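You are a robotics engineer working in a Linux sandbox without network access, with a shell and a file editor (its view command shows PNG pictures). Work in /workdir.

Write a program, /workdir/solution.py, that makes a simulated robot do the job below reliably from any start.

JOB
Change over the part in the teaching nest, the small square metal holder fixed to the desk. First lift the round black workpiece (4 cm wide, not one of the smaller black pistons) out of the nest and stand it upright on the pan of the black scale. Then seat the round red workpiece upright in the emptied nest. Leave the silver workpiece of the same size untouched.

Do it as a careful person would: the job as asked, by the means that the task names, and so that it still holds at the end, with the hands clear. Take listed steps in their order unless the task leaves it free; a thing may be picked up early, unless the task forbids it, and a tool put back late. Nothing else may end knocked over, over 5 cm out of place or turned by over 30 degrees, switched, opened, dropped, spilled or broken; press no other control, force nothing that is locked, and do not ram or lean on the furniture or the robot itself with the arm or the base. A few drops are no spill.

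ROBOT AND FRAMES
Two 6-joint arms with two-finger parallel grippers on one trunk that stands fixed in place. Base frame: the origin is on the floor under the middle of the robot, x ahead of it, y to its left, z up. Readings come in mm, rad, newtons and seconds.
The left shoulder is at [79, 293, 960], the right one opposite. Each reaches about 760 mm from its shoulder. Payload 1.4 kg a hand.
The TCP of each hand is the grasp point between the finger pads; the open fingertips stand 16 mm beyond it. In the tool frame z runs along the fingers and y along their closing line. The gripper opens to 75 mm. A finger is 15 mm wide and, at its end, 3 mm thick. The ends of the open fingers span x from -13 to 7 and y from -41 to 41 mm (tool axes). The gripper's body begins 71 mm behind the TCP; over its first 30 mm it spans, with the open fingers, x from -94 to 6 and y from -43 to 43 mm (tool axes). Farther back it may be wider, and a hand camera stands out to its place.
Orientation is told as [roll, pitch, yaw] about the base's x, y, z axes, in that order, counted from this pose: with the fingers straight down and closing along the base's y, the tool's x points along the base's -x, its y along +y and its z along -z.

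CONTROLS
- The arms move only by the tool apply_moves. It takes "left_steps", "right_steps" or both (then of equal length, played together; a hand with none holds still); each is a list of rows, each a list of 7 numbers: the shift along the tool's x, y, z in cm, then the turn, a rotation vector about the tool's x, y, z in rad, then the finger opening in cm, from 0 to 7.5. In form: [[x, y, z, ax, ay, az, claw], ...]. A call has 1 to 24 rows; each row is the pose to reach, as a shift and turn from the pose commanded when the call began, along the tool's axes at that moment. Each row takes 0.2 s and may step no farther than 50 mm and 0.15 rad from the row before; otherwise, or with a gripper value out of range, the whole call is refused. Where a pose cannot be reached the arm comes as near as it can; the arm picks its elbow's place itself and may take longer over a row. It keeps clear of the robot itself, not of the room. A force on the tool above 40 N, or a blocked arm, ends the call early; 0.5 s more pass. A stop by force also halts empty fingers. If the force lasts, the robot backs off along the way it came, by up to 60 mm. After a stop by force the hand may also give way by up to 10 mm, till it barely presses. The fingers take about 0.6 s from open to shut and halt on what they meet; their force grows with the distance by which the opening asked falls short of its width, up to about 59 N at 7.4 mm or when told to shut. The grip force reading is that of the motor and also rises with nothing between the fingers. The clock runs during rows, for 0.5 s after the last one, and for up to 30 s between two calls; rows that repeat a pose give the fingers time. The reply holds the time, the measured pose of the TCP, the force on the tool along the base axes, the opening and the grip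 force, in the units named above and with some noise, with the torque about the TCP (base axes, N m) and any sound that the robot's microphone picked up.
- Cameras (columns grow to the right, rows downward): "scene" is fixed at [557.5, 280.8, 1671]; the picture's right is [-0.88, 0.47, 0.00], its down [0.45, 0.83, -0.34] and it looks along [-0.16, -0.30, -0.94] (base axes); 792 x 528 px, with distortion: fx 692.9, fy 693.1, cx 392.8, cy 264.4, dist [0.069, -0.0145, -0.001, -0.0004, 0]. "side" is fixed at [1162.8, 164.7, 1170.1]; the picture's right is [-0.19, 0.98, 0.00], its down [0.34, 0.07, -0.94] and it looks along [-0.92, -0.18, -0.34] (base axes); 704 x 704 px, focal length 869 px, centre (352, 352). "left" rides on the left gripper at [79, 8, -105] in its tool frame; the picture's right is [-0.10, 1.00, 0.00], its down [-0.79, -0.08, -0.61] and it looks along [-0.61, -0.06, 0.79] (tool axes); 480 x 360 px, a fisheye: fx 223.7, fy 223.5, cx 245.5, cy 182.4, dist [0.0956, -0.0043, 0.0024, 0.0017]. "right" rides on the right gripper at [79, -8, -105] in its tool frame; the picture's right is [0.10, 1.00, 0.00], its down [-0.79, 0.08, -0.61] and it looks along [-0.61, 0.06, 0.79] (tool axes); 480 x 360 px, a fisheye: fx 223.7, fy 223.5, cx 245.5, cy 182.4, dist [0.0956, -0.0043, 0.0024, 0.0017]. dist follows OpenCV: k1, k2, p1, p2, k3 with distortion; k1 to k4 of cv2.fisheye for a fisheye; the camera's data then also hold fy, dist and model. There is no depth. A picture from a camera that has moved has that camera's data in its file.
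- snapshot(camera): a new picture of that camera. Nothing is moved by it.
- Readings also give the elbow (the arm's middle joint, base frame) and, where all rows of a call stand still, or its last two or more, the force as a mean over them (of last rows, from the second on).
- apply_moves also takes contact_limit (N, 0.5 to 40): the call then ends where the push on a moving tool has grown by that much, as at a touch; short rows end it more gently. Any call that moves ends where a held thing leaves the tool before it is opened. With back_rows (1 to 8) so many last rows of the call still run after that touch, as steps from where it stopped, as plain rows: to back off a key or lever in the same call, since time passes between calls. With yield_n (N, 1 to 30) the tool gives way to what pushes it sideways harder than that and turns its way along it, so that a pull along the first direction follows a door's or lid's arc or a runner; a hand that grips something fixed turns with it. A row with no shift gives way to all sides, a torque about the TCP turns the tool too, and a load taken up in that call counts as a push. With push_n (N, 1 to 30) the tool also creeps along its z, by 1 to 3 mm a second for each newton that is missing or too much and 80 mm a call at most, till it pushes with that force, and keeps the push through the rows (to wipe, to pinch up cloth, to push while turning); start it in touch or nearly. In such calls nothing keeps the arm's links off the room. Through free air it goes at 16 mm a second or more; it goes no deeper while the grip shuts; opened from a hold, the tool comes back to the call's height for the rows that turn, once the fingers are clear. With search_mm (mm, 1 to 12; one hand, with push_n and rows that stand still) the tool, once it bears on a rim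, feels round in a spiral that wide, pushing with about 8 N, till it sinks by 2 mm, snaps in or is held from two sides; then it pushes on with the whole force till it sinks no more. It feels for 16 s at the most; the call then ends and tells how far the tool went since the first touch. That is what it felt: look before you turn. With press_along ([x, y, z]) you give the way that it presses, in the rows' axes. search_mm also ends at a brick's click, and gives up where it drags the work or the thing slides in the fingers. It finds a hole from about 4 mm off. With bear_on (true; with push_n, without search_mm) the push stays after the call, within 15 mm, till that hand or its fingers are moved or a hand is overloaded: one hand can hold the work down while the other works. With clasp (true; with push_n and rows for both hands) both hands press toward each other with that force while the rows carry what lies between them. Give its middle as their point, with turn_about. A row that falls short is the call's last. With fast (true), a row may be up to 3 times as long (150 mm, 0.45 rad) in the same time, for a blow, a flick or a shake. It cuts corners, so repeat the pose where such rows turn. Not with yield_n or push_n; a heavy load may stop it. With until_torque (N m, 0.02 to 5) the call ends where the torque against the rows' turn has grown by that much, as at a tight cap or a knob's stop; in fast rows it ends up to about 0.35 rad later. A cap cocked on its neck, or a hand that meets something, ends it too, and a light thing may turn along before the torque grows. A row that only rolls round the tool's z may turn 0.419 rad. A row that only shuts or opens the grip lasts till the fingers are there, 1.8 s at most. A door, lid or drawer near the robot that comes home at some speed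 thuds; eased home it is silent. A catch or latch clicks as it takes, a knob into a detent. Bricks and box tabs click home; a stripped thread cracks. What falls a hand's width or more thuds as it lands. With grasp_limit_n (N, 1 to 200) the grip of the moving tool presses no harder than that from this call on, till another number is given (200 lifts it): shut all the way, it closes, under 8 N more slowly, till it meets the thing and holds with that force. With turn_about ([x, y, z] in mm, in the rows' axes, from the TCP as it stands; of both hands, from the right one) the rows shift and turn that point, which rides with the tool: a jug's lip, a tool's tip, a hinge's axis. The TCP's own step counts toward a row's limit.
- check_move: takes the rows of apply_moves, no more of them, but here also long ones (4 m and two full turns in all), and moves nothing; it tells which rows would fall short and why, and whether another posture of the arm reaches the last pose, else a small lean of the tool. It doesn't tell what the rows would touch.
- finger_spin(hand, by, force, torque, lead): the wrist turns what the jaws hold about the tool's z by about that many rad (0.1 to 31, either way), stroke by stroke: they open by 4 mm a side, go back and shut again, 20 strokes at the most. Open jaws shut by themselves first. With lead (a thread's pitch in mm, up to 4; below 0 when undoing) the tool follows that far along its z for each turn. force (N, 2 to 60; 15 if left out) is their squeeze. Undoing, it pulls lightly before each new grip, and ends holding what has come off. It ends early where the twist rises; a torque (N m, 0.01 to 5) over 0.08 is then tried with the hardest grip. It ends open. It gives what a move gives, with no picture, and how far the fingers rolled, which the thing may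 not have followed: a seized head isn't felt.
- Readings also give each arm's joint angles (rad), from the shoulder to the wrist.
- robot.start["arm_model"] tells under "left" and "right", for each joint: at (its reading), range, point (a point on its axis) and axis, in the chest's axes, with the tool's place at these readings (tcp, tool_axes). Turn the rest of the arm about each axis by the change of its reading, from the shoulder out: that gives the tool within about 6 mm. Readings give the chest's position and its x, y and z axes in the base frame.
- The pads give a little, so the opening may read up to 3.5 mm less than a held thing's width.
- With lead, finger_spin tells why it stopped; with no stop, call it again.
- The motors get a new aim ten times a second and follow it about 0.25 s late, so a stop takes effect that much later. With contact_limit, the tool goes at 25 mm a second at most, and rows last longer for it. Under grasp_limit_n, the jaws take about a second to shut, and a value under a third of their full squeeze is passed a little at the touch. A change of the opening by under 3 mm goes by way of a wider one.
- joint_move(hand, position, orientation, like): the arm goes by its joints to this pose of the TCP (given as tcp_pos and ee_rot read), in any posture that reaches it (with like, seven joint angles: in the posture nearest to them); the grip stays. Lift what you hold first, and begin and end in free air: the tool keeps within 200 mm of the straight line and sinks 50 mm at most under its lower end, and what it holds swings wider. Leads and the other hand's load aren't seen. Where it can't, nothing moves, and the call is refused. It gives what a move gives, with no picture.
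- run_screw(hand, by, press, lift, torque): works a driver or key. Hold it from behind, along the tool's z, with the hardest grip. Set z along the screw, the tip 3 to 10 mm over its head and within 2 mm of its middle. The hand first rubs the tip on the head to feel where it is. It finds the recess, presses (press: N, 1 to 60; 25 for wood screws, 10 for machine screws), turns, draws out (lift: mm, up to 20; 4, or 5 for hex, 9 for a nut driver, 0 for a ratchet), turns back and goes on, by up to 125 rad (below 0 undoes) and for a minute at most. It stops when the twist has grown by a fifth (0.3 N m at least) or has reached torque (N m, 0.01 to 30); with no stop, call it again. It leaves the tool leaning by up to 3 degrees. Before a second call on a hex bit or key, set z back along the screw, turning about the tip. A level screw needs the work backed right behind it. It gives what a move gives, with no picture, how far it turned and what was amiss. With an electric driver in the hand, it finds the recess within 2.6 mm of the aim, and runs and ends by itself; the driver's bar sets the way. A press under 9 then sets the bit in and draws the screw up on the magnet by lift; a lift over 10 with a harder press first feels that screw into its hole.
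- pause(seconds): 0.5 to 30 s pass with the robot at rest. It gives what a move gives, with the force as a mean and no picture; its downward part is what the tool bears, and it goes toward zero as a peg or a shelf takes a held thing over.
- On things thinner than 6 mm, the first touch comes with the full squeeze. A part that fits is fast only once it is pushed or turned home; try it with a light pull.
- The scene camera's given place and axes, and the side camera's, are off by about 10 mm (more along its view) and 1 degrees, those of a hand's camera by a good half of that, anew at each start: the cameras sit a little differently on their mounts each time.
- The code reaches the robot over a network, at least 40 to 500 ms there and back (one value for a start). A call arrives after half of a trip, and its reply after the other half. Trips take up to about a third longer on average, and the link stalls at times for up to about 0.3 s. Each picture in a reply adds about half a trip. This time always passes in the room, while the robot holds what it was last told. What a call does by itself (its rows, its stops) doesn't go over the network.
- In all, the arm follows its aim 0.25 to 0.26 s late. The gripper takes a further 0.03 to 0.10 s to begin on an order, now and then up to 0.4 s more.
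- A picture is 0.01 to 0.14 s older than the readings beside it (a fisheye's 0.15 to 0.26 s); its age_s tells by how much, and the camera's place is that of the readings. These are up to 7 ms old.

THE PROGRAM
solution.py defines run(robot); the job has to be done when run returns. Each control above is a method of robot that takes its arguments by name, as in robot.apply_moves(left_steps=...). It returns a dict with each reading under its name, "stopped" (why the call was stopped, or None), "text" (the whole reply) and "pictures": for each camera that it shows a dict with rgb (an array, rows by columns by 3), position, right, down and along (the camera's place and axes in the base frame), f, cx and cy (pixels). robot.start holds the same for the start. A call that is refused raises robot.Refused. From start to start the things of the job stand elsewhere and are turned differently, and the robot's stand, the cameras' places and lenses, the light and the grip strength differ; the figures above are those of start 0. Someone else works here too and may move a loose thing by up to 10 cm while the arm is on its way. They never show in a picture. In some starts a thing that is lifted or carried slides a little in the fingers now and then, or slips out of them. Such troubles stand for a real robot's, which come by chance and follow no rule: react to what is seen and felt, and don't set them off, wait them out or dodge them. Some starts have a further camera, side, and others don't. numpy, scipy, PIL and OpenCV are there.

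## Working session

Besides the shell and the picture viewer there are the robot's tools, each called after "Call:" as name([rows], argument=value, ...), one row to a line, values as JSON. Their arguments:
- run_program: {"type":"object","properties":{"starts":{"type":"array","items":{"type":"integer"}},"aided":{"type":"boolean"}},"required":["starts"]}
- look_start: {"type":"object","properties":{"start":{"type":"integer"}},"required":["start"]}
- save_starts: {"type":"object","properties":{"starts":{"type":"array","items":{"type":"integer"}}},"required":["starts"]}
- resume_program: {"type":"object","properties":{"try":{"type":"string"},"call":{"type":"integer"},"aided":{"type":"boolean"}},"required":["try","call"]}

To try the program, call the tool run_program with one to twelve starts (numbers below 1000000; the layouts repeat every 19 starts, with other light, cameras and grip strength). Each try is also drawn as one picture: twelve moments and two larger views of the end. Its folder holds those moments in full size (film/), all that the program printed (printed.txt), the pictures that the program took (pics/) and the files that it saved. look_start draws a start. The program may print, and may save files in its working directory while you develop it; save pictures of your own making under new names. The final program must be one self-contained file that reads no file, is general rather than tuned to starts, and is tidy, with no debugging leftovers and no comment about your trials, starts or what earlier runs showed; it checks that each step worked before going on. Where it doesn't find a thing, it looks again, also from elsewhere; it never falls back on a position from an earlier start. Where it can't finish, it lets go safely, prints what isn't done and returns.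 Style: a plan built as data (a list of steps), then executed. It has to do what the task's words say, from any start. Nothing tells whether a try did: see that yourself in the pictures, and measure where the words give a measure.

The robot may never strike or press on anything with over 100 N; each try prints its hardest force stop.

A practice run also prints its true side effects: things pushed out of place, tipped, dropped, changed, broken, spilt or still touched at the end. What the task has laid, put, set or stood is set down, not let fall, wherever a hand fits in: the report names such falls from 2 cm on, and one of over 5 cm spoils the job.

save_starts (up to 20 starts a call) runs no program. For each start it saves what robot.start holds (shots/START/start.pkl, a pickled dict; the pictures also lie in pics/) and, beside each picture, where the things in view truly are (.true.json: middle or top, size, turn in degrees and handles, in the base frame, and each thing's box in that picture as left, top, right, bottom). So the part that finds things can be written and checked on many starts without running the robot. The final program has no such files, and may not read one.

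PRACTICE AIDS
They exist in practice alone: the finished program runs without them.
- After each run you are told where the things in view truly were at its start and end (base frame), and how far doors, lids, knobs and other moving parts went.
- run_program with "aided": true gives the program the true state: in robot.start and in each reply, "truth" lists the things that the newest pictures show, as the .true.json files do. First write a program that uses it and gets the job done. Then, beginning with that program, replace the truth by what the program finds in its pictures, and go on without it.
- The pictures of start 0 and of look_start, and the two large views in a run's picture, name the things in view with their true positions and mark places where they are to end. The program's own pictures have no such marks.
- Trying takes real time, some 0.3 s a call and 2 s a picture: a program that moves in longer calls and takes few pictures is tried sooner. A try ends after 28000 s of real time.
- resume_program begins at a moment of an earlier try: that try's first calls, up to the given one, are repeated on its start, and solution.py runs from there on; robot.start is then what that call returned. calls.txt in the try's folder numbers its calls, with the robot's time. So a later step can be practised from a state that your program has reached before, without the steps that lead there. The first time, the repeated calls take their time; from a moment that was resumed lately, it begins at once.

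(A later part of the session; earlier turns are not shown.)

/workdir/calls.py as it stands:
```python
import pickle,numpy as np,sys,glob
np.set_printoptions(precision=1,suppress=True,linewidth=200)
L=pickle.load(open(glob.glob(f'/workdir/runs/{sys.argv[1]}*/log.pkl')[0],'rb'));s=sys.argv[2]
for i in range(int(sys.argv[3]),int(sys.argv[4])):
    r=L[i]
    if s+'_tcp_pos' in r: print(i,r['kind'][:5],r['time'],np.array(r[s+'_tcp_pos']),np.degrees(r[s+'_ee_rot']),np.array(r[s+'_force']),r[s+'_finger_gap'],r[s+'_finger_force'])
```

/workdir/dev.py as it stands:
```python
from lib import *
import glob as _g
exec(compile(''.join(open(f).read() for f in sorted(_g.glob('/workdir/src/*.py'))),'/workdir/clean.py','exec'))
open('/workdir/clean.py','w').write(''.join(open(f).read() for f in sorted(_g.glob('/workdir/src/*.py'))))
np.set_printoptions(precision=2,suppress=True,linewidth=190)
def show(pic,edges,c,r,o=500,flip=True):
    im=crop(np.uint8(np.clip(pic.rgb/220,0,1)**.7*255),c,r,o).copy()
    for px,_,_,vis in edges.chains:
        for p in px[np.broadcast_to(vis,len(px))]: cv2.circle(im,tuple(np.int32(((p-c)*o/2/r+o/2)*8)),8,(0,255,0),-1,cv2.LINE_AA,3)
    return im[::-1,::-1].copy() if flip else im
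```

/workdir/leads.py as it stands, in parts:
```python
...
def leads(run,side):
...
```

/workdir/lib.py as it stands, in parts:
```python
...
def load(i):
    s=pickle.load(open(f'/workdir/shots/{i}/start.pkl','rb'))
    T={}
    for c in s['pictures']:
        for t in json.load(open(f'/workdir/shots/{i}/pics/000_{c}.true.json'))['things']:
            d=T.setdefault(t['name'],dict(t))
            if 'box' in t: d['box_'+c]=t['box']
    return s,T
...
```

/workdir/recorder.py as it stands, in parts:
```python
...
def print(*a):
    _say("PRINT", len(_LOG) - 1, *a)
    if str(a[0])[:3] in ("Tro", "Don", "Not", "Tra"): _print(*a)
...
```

View /workdir/runs/010_start2/film.png

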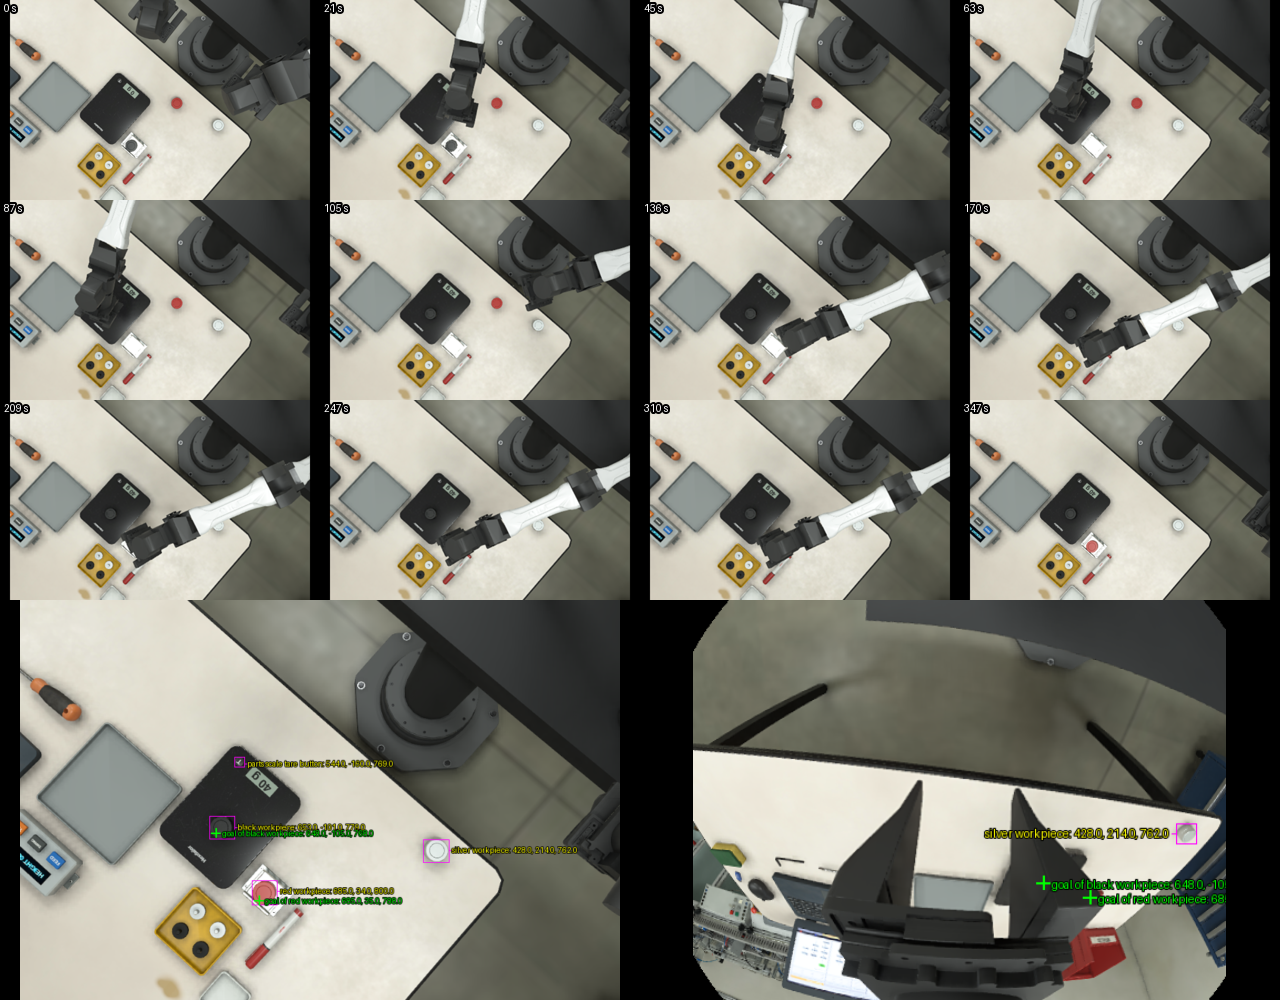

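```bash
cd /workdir && python - <<'E'
import pickle,numpy as np
np.set_printoptions(precision=2,suppress=True,linewidth=200)
L=pickle.load(open('/workdir/runs/010_start2/log.pkl','rb'))
for i in [*range(104,140),*range(205,226)]:
    r=L[i]
    if 'left_tcp_pos' in r: print(i,r['kind'][:5],r['time'],np.array(r['left_tcp_pos']),np.array(r['left_joint angles'])[[1,3,4]],np.round(r['left_force']),(len(r['args']['left_steps']),np.round(np.array(r['args']['left_steps'][-1][:3])*10,1)) if 'left_steps' in r['args'] else '')
print(L[213]['text'][:300])
E
```

```text
104 apply 146.1 [671.6  31.3 851. ] [1.17 0.74 0.37] [ 5. -2.  0.] (4, array([ 1.3, -1.8, 11.2]))
105 apply 147.3 [675.6  30.8 845.7] [1.2  0.69 0.39] [ 2. -1. -0.] (2, array([ 1. , -0.4,  4.6]))
106 pause 148.5 [675.5  30.6 845.3] [1.2  0.69 0.39] [-4.  2. -0.] 
108 apply 150.6 [675.9  29.2 841.9] [1.21 0.68 0.39] [-9.  5. -0.] (3, array([ 3.1, -1.8,  4. ]))
109 apply 152.1 [676.1  28.7 840.2] [1.22 0.68 0.38] [ 7. -2.  1.] (3, array([ 3.6, -1. ,  3.5]))
110 apply 153.3 [674.   29.3 828. ] [1.23 0.7  0.36] [-8.  3.  0.] (2, array([ 3.5, -0.7,  3. ]))
111 apply 154.7 [676.9  28.4 834.1] [1.22 0.7  0.35] [-8.  4. -1.] (3, array([-5. , -0.3, -1.9]))
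112 pause 155.9 [676.9  28.3 834.1] [1.22 0.7  0.35] [-8.  4. -0.] 
114 apply 157.8 [678.8  28.4 835.4] [1.24 0.65 0.38] [ 6. -3.  2.] (2, array([ 1. , -0.5,  2. ]))
115 apply 159.0 [678.4  27.6 829.3] [1.24 0.68 0.35] [14. -5. -0.] (2, array([ 2.3, -1.1,  1.7]))
116 apply 160.2 [678.2  27.4 829.2] [1.24 0.68 0.35] [ 8. -2. -0.] (2, array([-2.2, -0.3, -2.2]))
117 apply 161.4 [678.   27.5 829.3] [1.24 0.68 0.35] [ 2.  0. -1.] (2, array([-2.3, -0.2, -2.1]))
118 apply 162.5 [676.4  27.7 828.9] [1.24 0.68 0.36] [-3.  1. -1.] (2, array([-2.4, -0.2, -2. ]))
119 apply 163.7 [675.   27.2 833.3] [1.24 0.66 0.39] [-4.  3. -2.] (2, array([-3.3,  0.1, -1.3]))
120 apply 164.9 [680.1  24.7 845.7] [1.24 0.62 0.4 ] [-10.   4.   0.] (2, array([-0.2,  0.7,  2.6]))
121 apply 166.1 [675.   27.5 829. ] [1.25 0.65 0.39] [ 8. -3.  1.] (2, array([3.7, 0.9, 0.3]))
122 apply 167.3 [680.5  24.9 845.5] [1.24 0.61 0.41] [-8.  4.  1.] (2, array([-3.9,  0.6, -0.5]))
123 apply 168.4 [675.3  28.5 828.5] [1.25 0.64 0.4 ] [-6.  2. -0.] (2, array([3.9, 0.6, 0.1]))
124 apply 169.6 [681.1  25.3 847.1] [1.25 0.6  0.41] [-13.   6.   1.] (2, array([-4.3, -0.1, -0.6]))
125 apply 170.8 [675.9  27.6 829. ] [1.26 0.64 0.4 ] [ 8. -4. -1.] (2, array([ 4.1,  0.2, -0.1]))
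126 apply 172.0 [679.5  26.2 841.1] [1.25 0.61 0.42] [-1.  1. -1.] (2, array([-3.6,  0.3, -0.9]))
127 apply 173.1 [677.3  27.7 829.3] [1.26 0.63 0.4 ] [12. -6. -1.] (2, array([3.1, 0.1, 1. ]))
128 apply 174.2 [678.9  26.7 829.1] [1.26 0.63 0.38] [12. -6. -0.] (1, array([ 1.9, -0.1,  1.6]))
129 apply 175.3 [680.3  26.6 828.7] [1.26 0.64 0.37] [-2.  1.  1.] (1, array([ 1.9, -0.1,  1.6]))
130 apply 176.3 [678.   29.1 828.7] [1.25 0.64 0.39] [-8.  4. -1.] (1, array([-5.7,  0.2, -4.9]))
131 pause 177.6 [677.2  28.6 829.1] [1.25 0.64 0.39] [-2.  1. -2.] 
132 pause 178.8 [677.1  28.6 829.1] [1.25 0.64 0.39] [-2.  2. -2.] 
134 apply 181.1 [678.2  28.  837.7] [1.25 0.62 0.41] [-0. -1.  0.] (2, array([0., 0., 0.]))
135 apply 182.5 [678.4  27.7 836.5] [1.25 0.62 0.41] [ 6. -3. -0.] (2, array([0., 0., 0.]))
136 apply 184.0 [682.9  24.7 874.6] [1.28 0.43 0.55] [-11.   6.  -0.] (4, array([-22.1,   1.8, -14.9]))
137 pause 185.3 [681.9  26.4 871.8] [1.28 0.43 0.56] [-8.  4.  0.] 
138 pause 186.6 [681.9  26.4 871.9] [1.28 0.43 0.56] [-7.  4. -1.] 
206 apply 277.3 [680.5  30.6 825.7] [1.26 0.65 0.36] [ 1. -1. -0.] (2, array([0., 0., 0.]))
207 apply 283.2 [680.   30.  825.8] [1.26 0.65 0.37] [-7.  4. -3.] (2, array([0., 0., 0.]))
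208 apply 285.0 [690.4  23.4 847.8] [1.32 0.47 0.45] [-12.   6.  -9.] (5, array([-28.1,  -1.4, -21.6]))
209 pause 286.3 [683.6  26.6 828.7] [1.34 0.47 0.47] [-13.   7. -11.] 
210 pause 287.6 [685.1  25.9 829. ] [1.35 0.45 0.48] [ -5.   3. -11.] 
211 pause 288.8 [685.1  25.8 829. ] [1.35 0.45 0.48] [ -6.   3. -12.] 
213 apply 291.7 [678.   28.  805.7] [1.45 0.32 0.58] [  8.  -2. -23.] (7, array([-44.6,  -0.3, -31.5]))
214 apply 292.6 [673.2  30.5 797.3] [1.43 0.37 0.57] [-8.  3.  0.] (21, array([ 256.2,  111. , -458.7]))
215 pause 293.9 [691.4  22.7 835.9] [1.37 0.41 0.47] [-35.  16.   7.] 
216 pause 295.7 [687.7  26.1 827.9] [1.37 0.42 0.49] [-4.  2. -1.] 
217 pause 297.0 [686.5  27.2 826.4] [1.37 0.43 0.49] [-3.  1. -1.] 
218 pause 298.2 [686.7  25.9 825.4] [1.38 0.42 0.49] [ 4. -2.  1.] 
219 pause 299.5 [685.7  25.2 825.6] [1.37 0.43 0.49] [11. -5. -1.] 
220 pause 300.7 [685.9  24.3 828.5] [1.36 0.44 0.48] [-13.   6.   0.] 
221 apply 306.7 [687.1  25.  826.9] [1.38 0.41 0.49] [ 8. -3.  1.] (2, array([0., 0., 0.]))
222 apply 309.5 [680.2  28.1 831.6] [1.25 0.64 0.38] [ 15.  -7. -12.] (10, array([-69.6,   1.9, -47. ]))
223 apply 311.3 [678.8  28.3 826.4] [1.25 0.67 0.36] [-14.   7.  -2.] (6, array([-28.9,   1.4, -31.4]))
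224 pause 312.5 [678.4  27.5 825.7] [1.25 0.67 0.36] [-14.   6.  -3.] 
225 pause 313.8 [678.7  27.8 826.2] [1.25 0.67 0.36] [-9.  4. -3.] 
time: 291.7
left_tcp_pos: [678.0, 28.0, 805.7]
left_ee_rot: [0.035, -0.799, -0.435]
left_force: [8.3, -2.3, -22.7]
left_torque: [-0.15, -0.06, -0.05]
left_finger_gap: 47.7
left_finger_force: 0.0
left_joint angles: [0.422, 1.445, 0.0, 0.319, 0.578, 1.597, -0.009]
left_elbow: [315.6, 182.9, 992.7]
rig
```

```bash
cd /workdir && python calls.py 010_start2 left 203 239; python calls.py 010_start2 left 133 137; R=85 python v.py 010_start2 205 212
```

```text
203 apply 274.0 [682.3  29.4 826.9] [  2.2 -50.2 -24.5] [10.  -4.8 -2.1] 38.5 57.4
204 pause 275.2 [682.2  29.6 826.6] [  2.2 -50.1 -24.5] [ 2.4 -2.7 -1.3] 38.5 57.2
206 apply 277.3 [680.5  30.6 825.7] [  2.3 -49.5 -24.6] [ 0.9 -0.8 -0.2] 45.5 0.0
207 apply 283.2 [680.   30.  825.8] [  1.9 -49.4 -24.5] [-7.1  4.1 -3. ] 48.0 0.0
208 apply 285.0 [690.4  23.4 847.8] [  1.9 -51.4 -24.7] [-12.5   6.5  -9.2] 48.0 0.0
209 pause 286.3 [683.6  26.6 828.7] [  1.9 -48.9 -24.7] [-13.3   6.7 -11.2] 48.0 0.1
210 pause 287.6 [685.1  25.9 829. ] [  1.9 -49.  -24.7] [ -5.2   3.1 -10.8] 48.0 0.1
211 pause 288.8 [685.1  25.8 829. ] [  1.9 -49.  -24.7] [ -6.    3.  -11.7] 48.0 0.1
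213 apply 291.7 [678.   28.  805.7] [  2.  -45.8 -24.9] [  8.3  -2.3 -22.7] 47.7 0.0
214 apply 292.6 [673.2  30.5 797.3] [  1.6 -44.3 -24.6] [-7.8  3.4  0.4] 47.7 0.0
215 pause 293.9 [691.4  22.7 835.9] [  1.8 -51.  -24.8] [-35.1  16.3   6.6] 47.7 0.0
216 pause 295.7 [687.7  26.1 827.9] [  1.8 -49.4 -24.8] [-3.6  1.8 -0.9] 47.9 0.1
217 pause 297.0 [686.5  27.2 826.4] [  1.8 -49.1 -24.7] [-2.8  0.9 -0.6] 47.9 0.0
218 pause 298.2 [686.7  25.9 825.4] [  2.  -49.1 -24.9] [ 4.5 -2.2  1.1] 47.9 0.1
219 pause 299.5 [685.7  25.2 825.6] [  1.9 -49.1 -25. ] [11.1 -4.6 -1.2] 47.9 0.0
220 pause 300.7 [685.9  24.3 828.5] [  2.  -49.3 -25.1] [-12.8   5.8   0.3] 48.0 0.1
221 apply 306.7 [687.1  25.  826.9] [  1.9 -49.3 -25. ] [ 8.3 -3.   0.6] 47.7 0.1
222 apply 309.5 [680.2  28.1 831.6] [  2.2 -49.7 -25.2] [ 15.4  -6.8 -12.2] 47.7 0.1
223 apply 311.3 [678.8  28.3 826.4] [  2.1 -49.6 -25.2] [-14.    7.1  -2.5] 47.7 0.0
224 pause 312.5 [678.4  27.5 825.7] [  2.  -49.5 -25.3] [-14.2   5.6  -2.9] 47.7 0.1
225 pause 313.8 [678.7  27.8 826.2] [  2.  -49.5 -25.3] [-9.   4.  -3.3] 47.7 0.0
226 pause 315.1 [679.5  29.  826. ] [  1.9 -49.6 -25.1] [-7.6  4.2 -0.4] 47.7 0.0
227 pause 316.3 [679.8  30.2 826.1] [  2.  -49.5 -25.1] [ 8.  -3.1  0.3] 47.7 0.0
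228 pause 317.6 [679.9  30.3 826.2] [  2.  -49.5 -25.1] [ 9.3 -3.9 -0.8] 48.1 0.1
229 apply 323.6 [679.4  29.4 826.4] [  2.  -49.6 -25.1] [-0.8  0.  -2.3] 48.2 0.1
230 apply 325.8 [698.8  19.9 868.4] [  2.4 -54.3 -25.6] [ -4.5   2.6 -10.9] 48.3 0.1
231 apply 327.8 [688.6  25.5 832.4] [  2.4 -49.5 -25.7] [ 10.1  -3.8 -18.2] 48.5 0.0
232 apply 329.4 [674.9  29.1 825.9] [  2.  -49.  -25.9] [13.8 -5.4 -2.4] 49.0 0.0
233 pause 330.6 [677.8  28.7 826.3] [  2.2 -49.8 -25.8] [12.6 -6.2  0.2] 49.0 0.5
234 pause 331.9 [677.8  28.7 826.2] [  2.2 -49.8 -25.8] [14.2 -6.7  0.2] 48.9 0.1
235 apply 334.1 [677.7  27.3 826.3] [  2.1 -50.  -26. ] [ 5.8 -2.7  0.3] 53.7 0.0
236 apply 336.3 [676.8  30.2 876.9] [  2.3 -48.7 -25.8] [-11.6   4.5  -1.3] 53.7 0.2
237 apply 338.3 [659.   40.2 856.9] [  2.6 -41.9 -25.5] [-8.4  4.2 -5.8] 53.7 0.0
238 apply 343.1 [248.9 327.1 997.4] [0.5 0.7 0.7] [ 1.6 -0.5  1.2] 53.7 0.1
134 apply 181.1 [678.2  28.  837.7] [  2.6 -49.2 -24.8] [-0.4 -0.7  0.1] 45.3 0.1
135 apply 182.5 [678.4  27.7 836.5] [  2.6 -49.2 -24.7] [ 6.2 -3.1 -0.5] 54.6 0.0
136 apply 184.0 [682.9  24.7 874.6] [  2.6 -50.5 -24.8] [-11.3   5.6  -0.3] 54.6 0.0
```

View /workdir/pics/a.png

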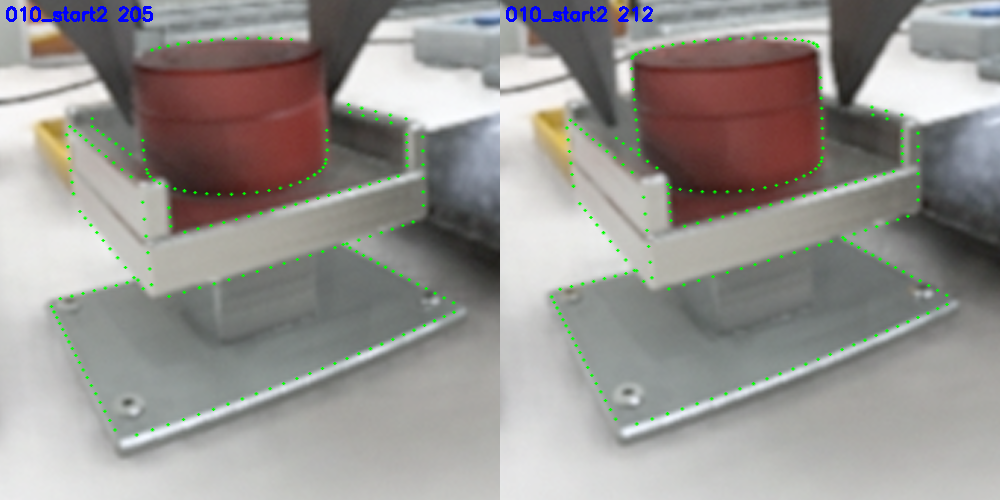

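```bash
cd /workdir && cat > fric.py <<'E'
from leads import *
np.set_printoptions(precision=1)
for run,side in [('006','right'),('007','left'),('008','left'),('009','left'),('010_start1','left'),('010_start2','right'),('010_start2','left'),('010_start8','right'),('010_start8','left'),('010_start13','right')]:
    o=[x for x in leads(run+'/' if run=='010_start1' and 0 else run if run!='010_start1' else '010_start1/../010_start[1]/../010_start1',side) if x[0]<205] if run!='010_start1' else None
    if not o: continue
    q=np.array([x[1] for x in o])*1e3;l=np.array([x[2] for x in o])*1e3;fz=np.array([x[3][2] for x in o]);c=q+l
    dc=np.diff(c,axis=0);dq=np.diff(q,axis=0);small=(np.abs(dc).max(1)<60)&(fz[1:]<3.2)&(fz[:-1]<3.2)
    out=[]
    for j in(0,1,3,4,5,6):
        best=[]
        for d in np.arange(0,30,1.):
            s=0;e=[]
            for k in range(len(dc)):
                pred=s+dc[k,j]-np.clip(s+dc[k,j],-d,d);e.append(dq[k,j]-pred)
                s=np.clip(s+dc[k,j]-dq[k,j],-d,d) if abs(dq[k,j])<30 else d*np.sign(dq[k,j])
            best.append((np.abs(np.array(e)[small]).mean(),d))
        out.append('%2d(%.1f/%.1f)'%(min(best)[1],min(best)[0],best[0][0]))
    print(run,side,small.sum(),*out)
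o=leads('010_start2','left')
np.set_printoptions(precision=0)
for a,b in zip(o,o[1:]):
    if 103<b[0]<122 or 176<b[0]<200: print(b[0],'dc',(b[1]+b[2]-a[1]-a[2])[[0,1,3,4]]*1e3,'dq',(b[1]-a[1])[[0,1,3,4]]*1e3,'lead',b[2][[0,1,3,4]]*1e3,b[3][2])
E
python fric.py
```

```text
006 right 11  0(0.8/0.8)  1(1.7/1.7)  8(2.1/4.9)  8(3.7/7.0)  6(1.1/1.3)  3(1.1/1.1)
007 left 73  1(0.8/0.8) 13(2.0/2.7)  9(3.1/4.3)  9(3.4/4.5)  8(0.8/1.1)  1(0.8/0.8)
008 left 89  2(0.8/0.8) 12(1.8/3.4) 10(3.9/5.7) 10(3.2/5.0)  5(1.0/1.4)  9(0.8/1.1)
009 left 20  0(0.8/0.8)  0(1.8/1.8)  4(3.2/3.5)  1(7.6/7.6)  0(1.2/1.2)  2(1.1/1.1)
010_start2 right 22  0(0.9/0.9)  8(2.8/4.2)  5(3.9/4.8)  7(3.6/5.6)  3(1.7/1.8)  6(0.7/0.9)
010_start2 left 61  2(0.7/0.8) 11(4.6/8.3)  9(8.8/12.7) 10(7.9/11.5)  1(1.0/1.1)  1(0.6/0.7)
010_start8 right 29  0(0.7/0.7)  8(1.3/2.1)  8(1.5/2.5)  8(2.2/3.8)  4(0.8/0.9)  5(0.9/1.1)
010_start8 left 39  2(0.7/0.7) 10(1.6/2.7)  6(2.9/3.8) 13(4.2/5.7)  5(1.0/1.0)  5(0.7/0.8)
010_start13 right 45  2(0.9/0.9)  8(2.4/2.8) 10(4.3/6.0) 12(4.0/5.8) 15(1.1/1.5)  3(0.7/0.8)
104 dc [  3.  59. -80.  17.] dq [  3.  52. -69.  13.] lead [-0. 11. -4. -5.] 0.1
105 dc [  0.  26. -36.  10.] dq [ -2.  38. -56.  20.] lead [  2.  -2.  16. -15.] -0.5
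108 dc [  2.   8.   7. -18.] dq [  3.  14. -14.   2.] lead [  1.  -9.  37. -35.] -0.1
109 dc [  1.   8.   4. -12.] dq [ 1.  2.  5. -8.] lead [  2.  -2.  36. -38.] 0.6
110 dc [  1.   6.   7. -13.] dq [  1.  10.  21. -19.] lead [  2.  -7.  23. -32.] 0.2
111 dc [  1.  10. -39.  30.] dq [ -1.  -8.   4. -14.] lead [  4.  11. -20.  12.] -1.1
114 dc [  1.  15. -24.  12.] dq [  0.  21. -49.  32.] lead [ 5.  6.  4. -8.] 1.5
115 dc [  2.   1.  10. -11.] dq [  1.   2.  22. -26.] lead [ 6.  5. -7.  7.] -0.3
116 dc [ 1. -5. -3.  8.] dq [ 1.  2. -6.  5.] lead [ 6. -3. -5.  9.] -0.4
117 dc [ 0. -4. -5.  9.] dq [-0. -2.  4. -2.] lead [  6.  -4. -13.  20.] -1.1
118 dc [ 0. -2. -8. 10.] dq [ 1. -3.  2.  7.] lead [  6.  -4. -24.  23.] -1.2
119 dc [ -0.   9. -32.  23.] dq [  1.  -1. -21.  30.] lead [  4.   6. -35.  16.] -1.5
120 dc [ -1.  22. -39.  16.] dq [  0.   2. -37.   9.] lead [  3.  27. -37.  23.] 0.3
121 dc [ -2. -22.  55. -34.] dq [ -1.   7.  34. -11.] lead [  2.  -2. -15.   0.] 0.7
177 dc [  -4.   87. -136.   57.] dq [  -1.   86. -140.   60.] lead [-1. 10. -5. -5.] -0.9
178 dc [ -1.  27. -32.   6.] dq [ -1.  27. -31.   3.] lead [-0.  9. -7. -3.] 0.1
181 dc [ -2.   5.  13. -22.] dq [ -1.  16.  -1. -15.] lead [-2. -2.  7. -9.] 0.3
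182 dc [ -1.   5.   9. -13.] dq [ -0.   1.  24. -15.] lead [-3.  2. -9. -8.] -0.3
183 dc [ -1.  14. -37.  23.] dq [ -0.   2. -29.  10.] lead [ -3.  15. -17.   6.] 0.8
184 dc [ -1.  -5.  30. -25.] dq [-1.  4.  7. -5.] lead [ -3.   6.   6. -15.] 0.5
185 dc [ -0.  -1.  10. -10.] dq [ -0.   4.  21. -20.] lead [-4.  1. -5. -4.] 0.3
186 dc [ -0.   0. -21.  20.] dq [-0. -3. -1.  9.] lead [ -4.   4. -25.   7.] -0.8
187 dc [ -0.   9. -36.  27.] dq [ -0.  -4. -30.  21.] lead [ -4.  17. -31.  13.] -1.0
188 dc [  0.  -2.  23. -21.] dq [ 0.  4. 11. -7.] lead [ -4.  10. -19.  -1.] 1.2
191 dc [ -2.  38. -69.  33.] dq [ -2.  26. -63.  20.] lead [ -3.  22. -24.  13.] 0.4
192 dc [ -2. -11.  33. -23.] dq [ -0.   8.  23. -24.] lead [ -5.   3. -14.  14.] 0.9
193 dc [-1. -6. -2.  8.] dq [-2. -6. 13. -7.] lead [ -4.   3. -29.  28.] -0.7
194 dc [ -1.  -1. -12.  13.] dq [-0. -8.  3. 15.] lead [ -4.  10. -43.  26.] -0.6
195 dc [ -0.  19. -46.  27.] dq [ -0.  12. -68.  42.] lead [ -5.  17. -22.  10.] 0.6
196 dc [  0. -13.  37. -25.] dq [-1. 10. 20. -5.] lead [-4. -5. -4. -9.] -0.4
197 dc [  0.  18. -47.  29.] dq [  0.  -7. -12.   3.] lead [ -4.  20. -39.  17.] -0.5
198 dc [  0.  -1.  15. -13.] dq [ -0.   6. -10.   1.] lead [ -3.  13. -14.   2.] 1.4
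199 dc [  1.  -9.  30. -21.] dq [ -1.   5.  13. -10.] lead [-2. -1.  3. -9.] -0.1
```

```bash
cd /workdir && for s in 2 13 8 1; do echo == $s; grep " load " runs/010_start$s/log.txt | cut -c1-100 | tail -n $([ $s = 2 ] && echo 12 || echo 6); done; python - <<'E'
import pickle,numpy as np
for s,idx in((2,(90,107,113,133,139,205,212)),(13,range(110,134))):
    L=pickle.load(open(f'/workdir/runs/010_start{s}/log.pkl','rb'))
    for i in idx:
        r=L[i]
        if r['kind']=='snapshot': print(s,i,[(t['centre'],t.get('tilt')) for t in r.get('truth',[]) if t['name'].startswith('red w')])
E
R=75 python v.py 010_start2 107 133 139
```

```text
== 2
95 load 0.89 [ 6.6 -0.  15.1] [-0.6 37.2] gap 38.7
99 load 0.93 [ 7.2 -0.2 14.5] [-0.2 38.9] gap 38.2
103 load 0.95 [ 6.9 -0.1 15.1] [-0.3 38.7] gap 38.2
107 load 0.95 [ 7.2 -0.2 14.7] [-0.7 39.4] gap 38.2
113 load 0.91 [ 6.7 -0.3 15.5] [-0.4 38.5] gap 38.2
133 load 0.84 [ 6.4 -0.6 15.8] [-0.5 38.4] gap 38.2
168 load 0.89 [ 5.3 -0.3 15.5] [-0.1 41.8] gap 38.8
173 load 0.82 [ 5.9 -0.2 14.6] [ 0.  43.1] gap 38.8
176 load 0.92 [ 5.6 -0.2 15. ] [ 0.4 43.1] gap 38.8
180 load 0.94 [ 5.5 -0.2 15.3] [-0.3 42.8] gap 38.4
190 load 0.92 [ 5.5 -0.5 15.1] [-0.1 42.7] gap 38.5
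205 load 0.67 [ 4.6 -1.  15.8] [-1.  44.2] gap 38.5
== 13
100 load 0.69 [ 5.7 -0.2 10.8] [-1.  35.3] gap 38.4
103 load 0.65 [ 5.1  0.1 14.2] [-0.5 39.8] gap 38.4
106 load 0.59 [ 5.1  0.1 14.2] [-0.5 39.8] gap 38.4
112 load 0.62 [ 5.   0.1 14.5] [ 0.4 39.8] gap 38.4
117 load 0.61 [ 4.8  0.2 15.2] [ 0.4 40.2] gap 38.4
127 load 0.47 [ 4.8  0.2 15.2] [ 0.4 40.2] gap 38.4
== 8
137 load 0.9 [ 5.8 -0.3 16.8] [-0.4 38.5] gap 38.3
140 load 0.96 [ 6.2 -0.3 16.3] [-0.2 38.9] gap 38.3
143 load 0.94 [ 6.2 -0.4 16.5] [-0.5 38.3] gap 38.3
147 load 0.9 [ 6.4 -0.3 16.2] [-0.3 38.5] gap 38.3
152 load 0.87 [ 5.9 -0.6 16.9] [-0.5 38.3] gap 38.3
171 load 0.66 [ 6.2 -0.5 16.1] [-0.8 39.5] gap 38.3
== 1
133 load 0.95 [ 7.4 -0.1 16.6] [ 0.4 38.6] gap 38.6
136 load 0.92 [ 7.6 -0.2 16.5] [ 0.6 38.2] gap 38.6
139 load 0.94 [ 7.6 -0.1 16.5] [ 0.2 38. ] gap 38.6
143 load 0.92 [ 7.7 -0.1 16.2] [ 0.1 38.2] gap 38.6
149 load 0.9 [ 7.8 -0.3 16.1] [ 0.3 38.4] gap 38.6
157 load 0.74 [ 7.1 -0.5 16.6] [-0.9 39.3] gap 38.6
2 90 [([467.0, 51.0, 762.0], 0)]
2 107 [([679.0, 38.0, 820.0], 7)]
2 113 [([681.0, 37.0, 808.0], 7)]
2 133 [([679.0, 36.0, 803.0], 6)]
2 139 [([676.0, 37.0, 800.0], 0)]
2 205 [([685.0, 35.0, 801.0], 2)]
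2 212 [([684.0, 36.0, 800.0], 0)]
13 112 [([680.0, -17.0, 821.0], 8)]
13 117 [([681.0, -17.0, 811.0], 8)]
13 127 [([685.0, -15.0, 803.0], 8)]
13 133 [([683.0, -16.0, 800.0], 0)]
```

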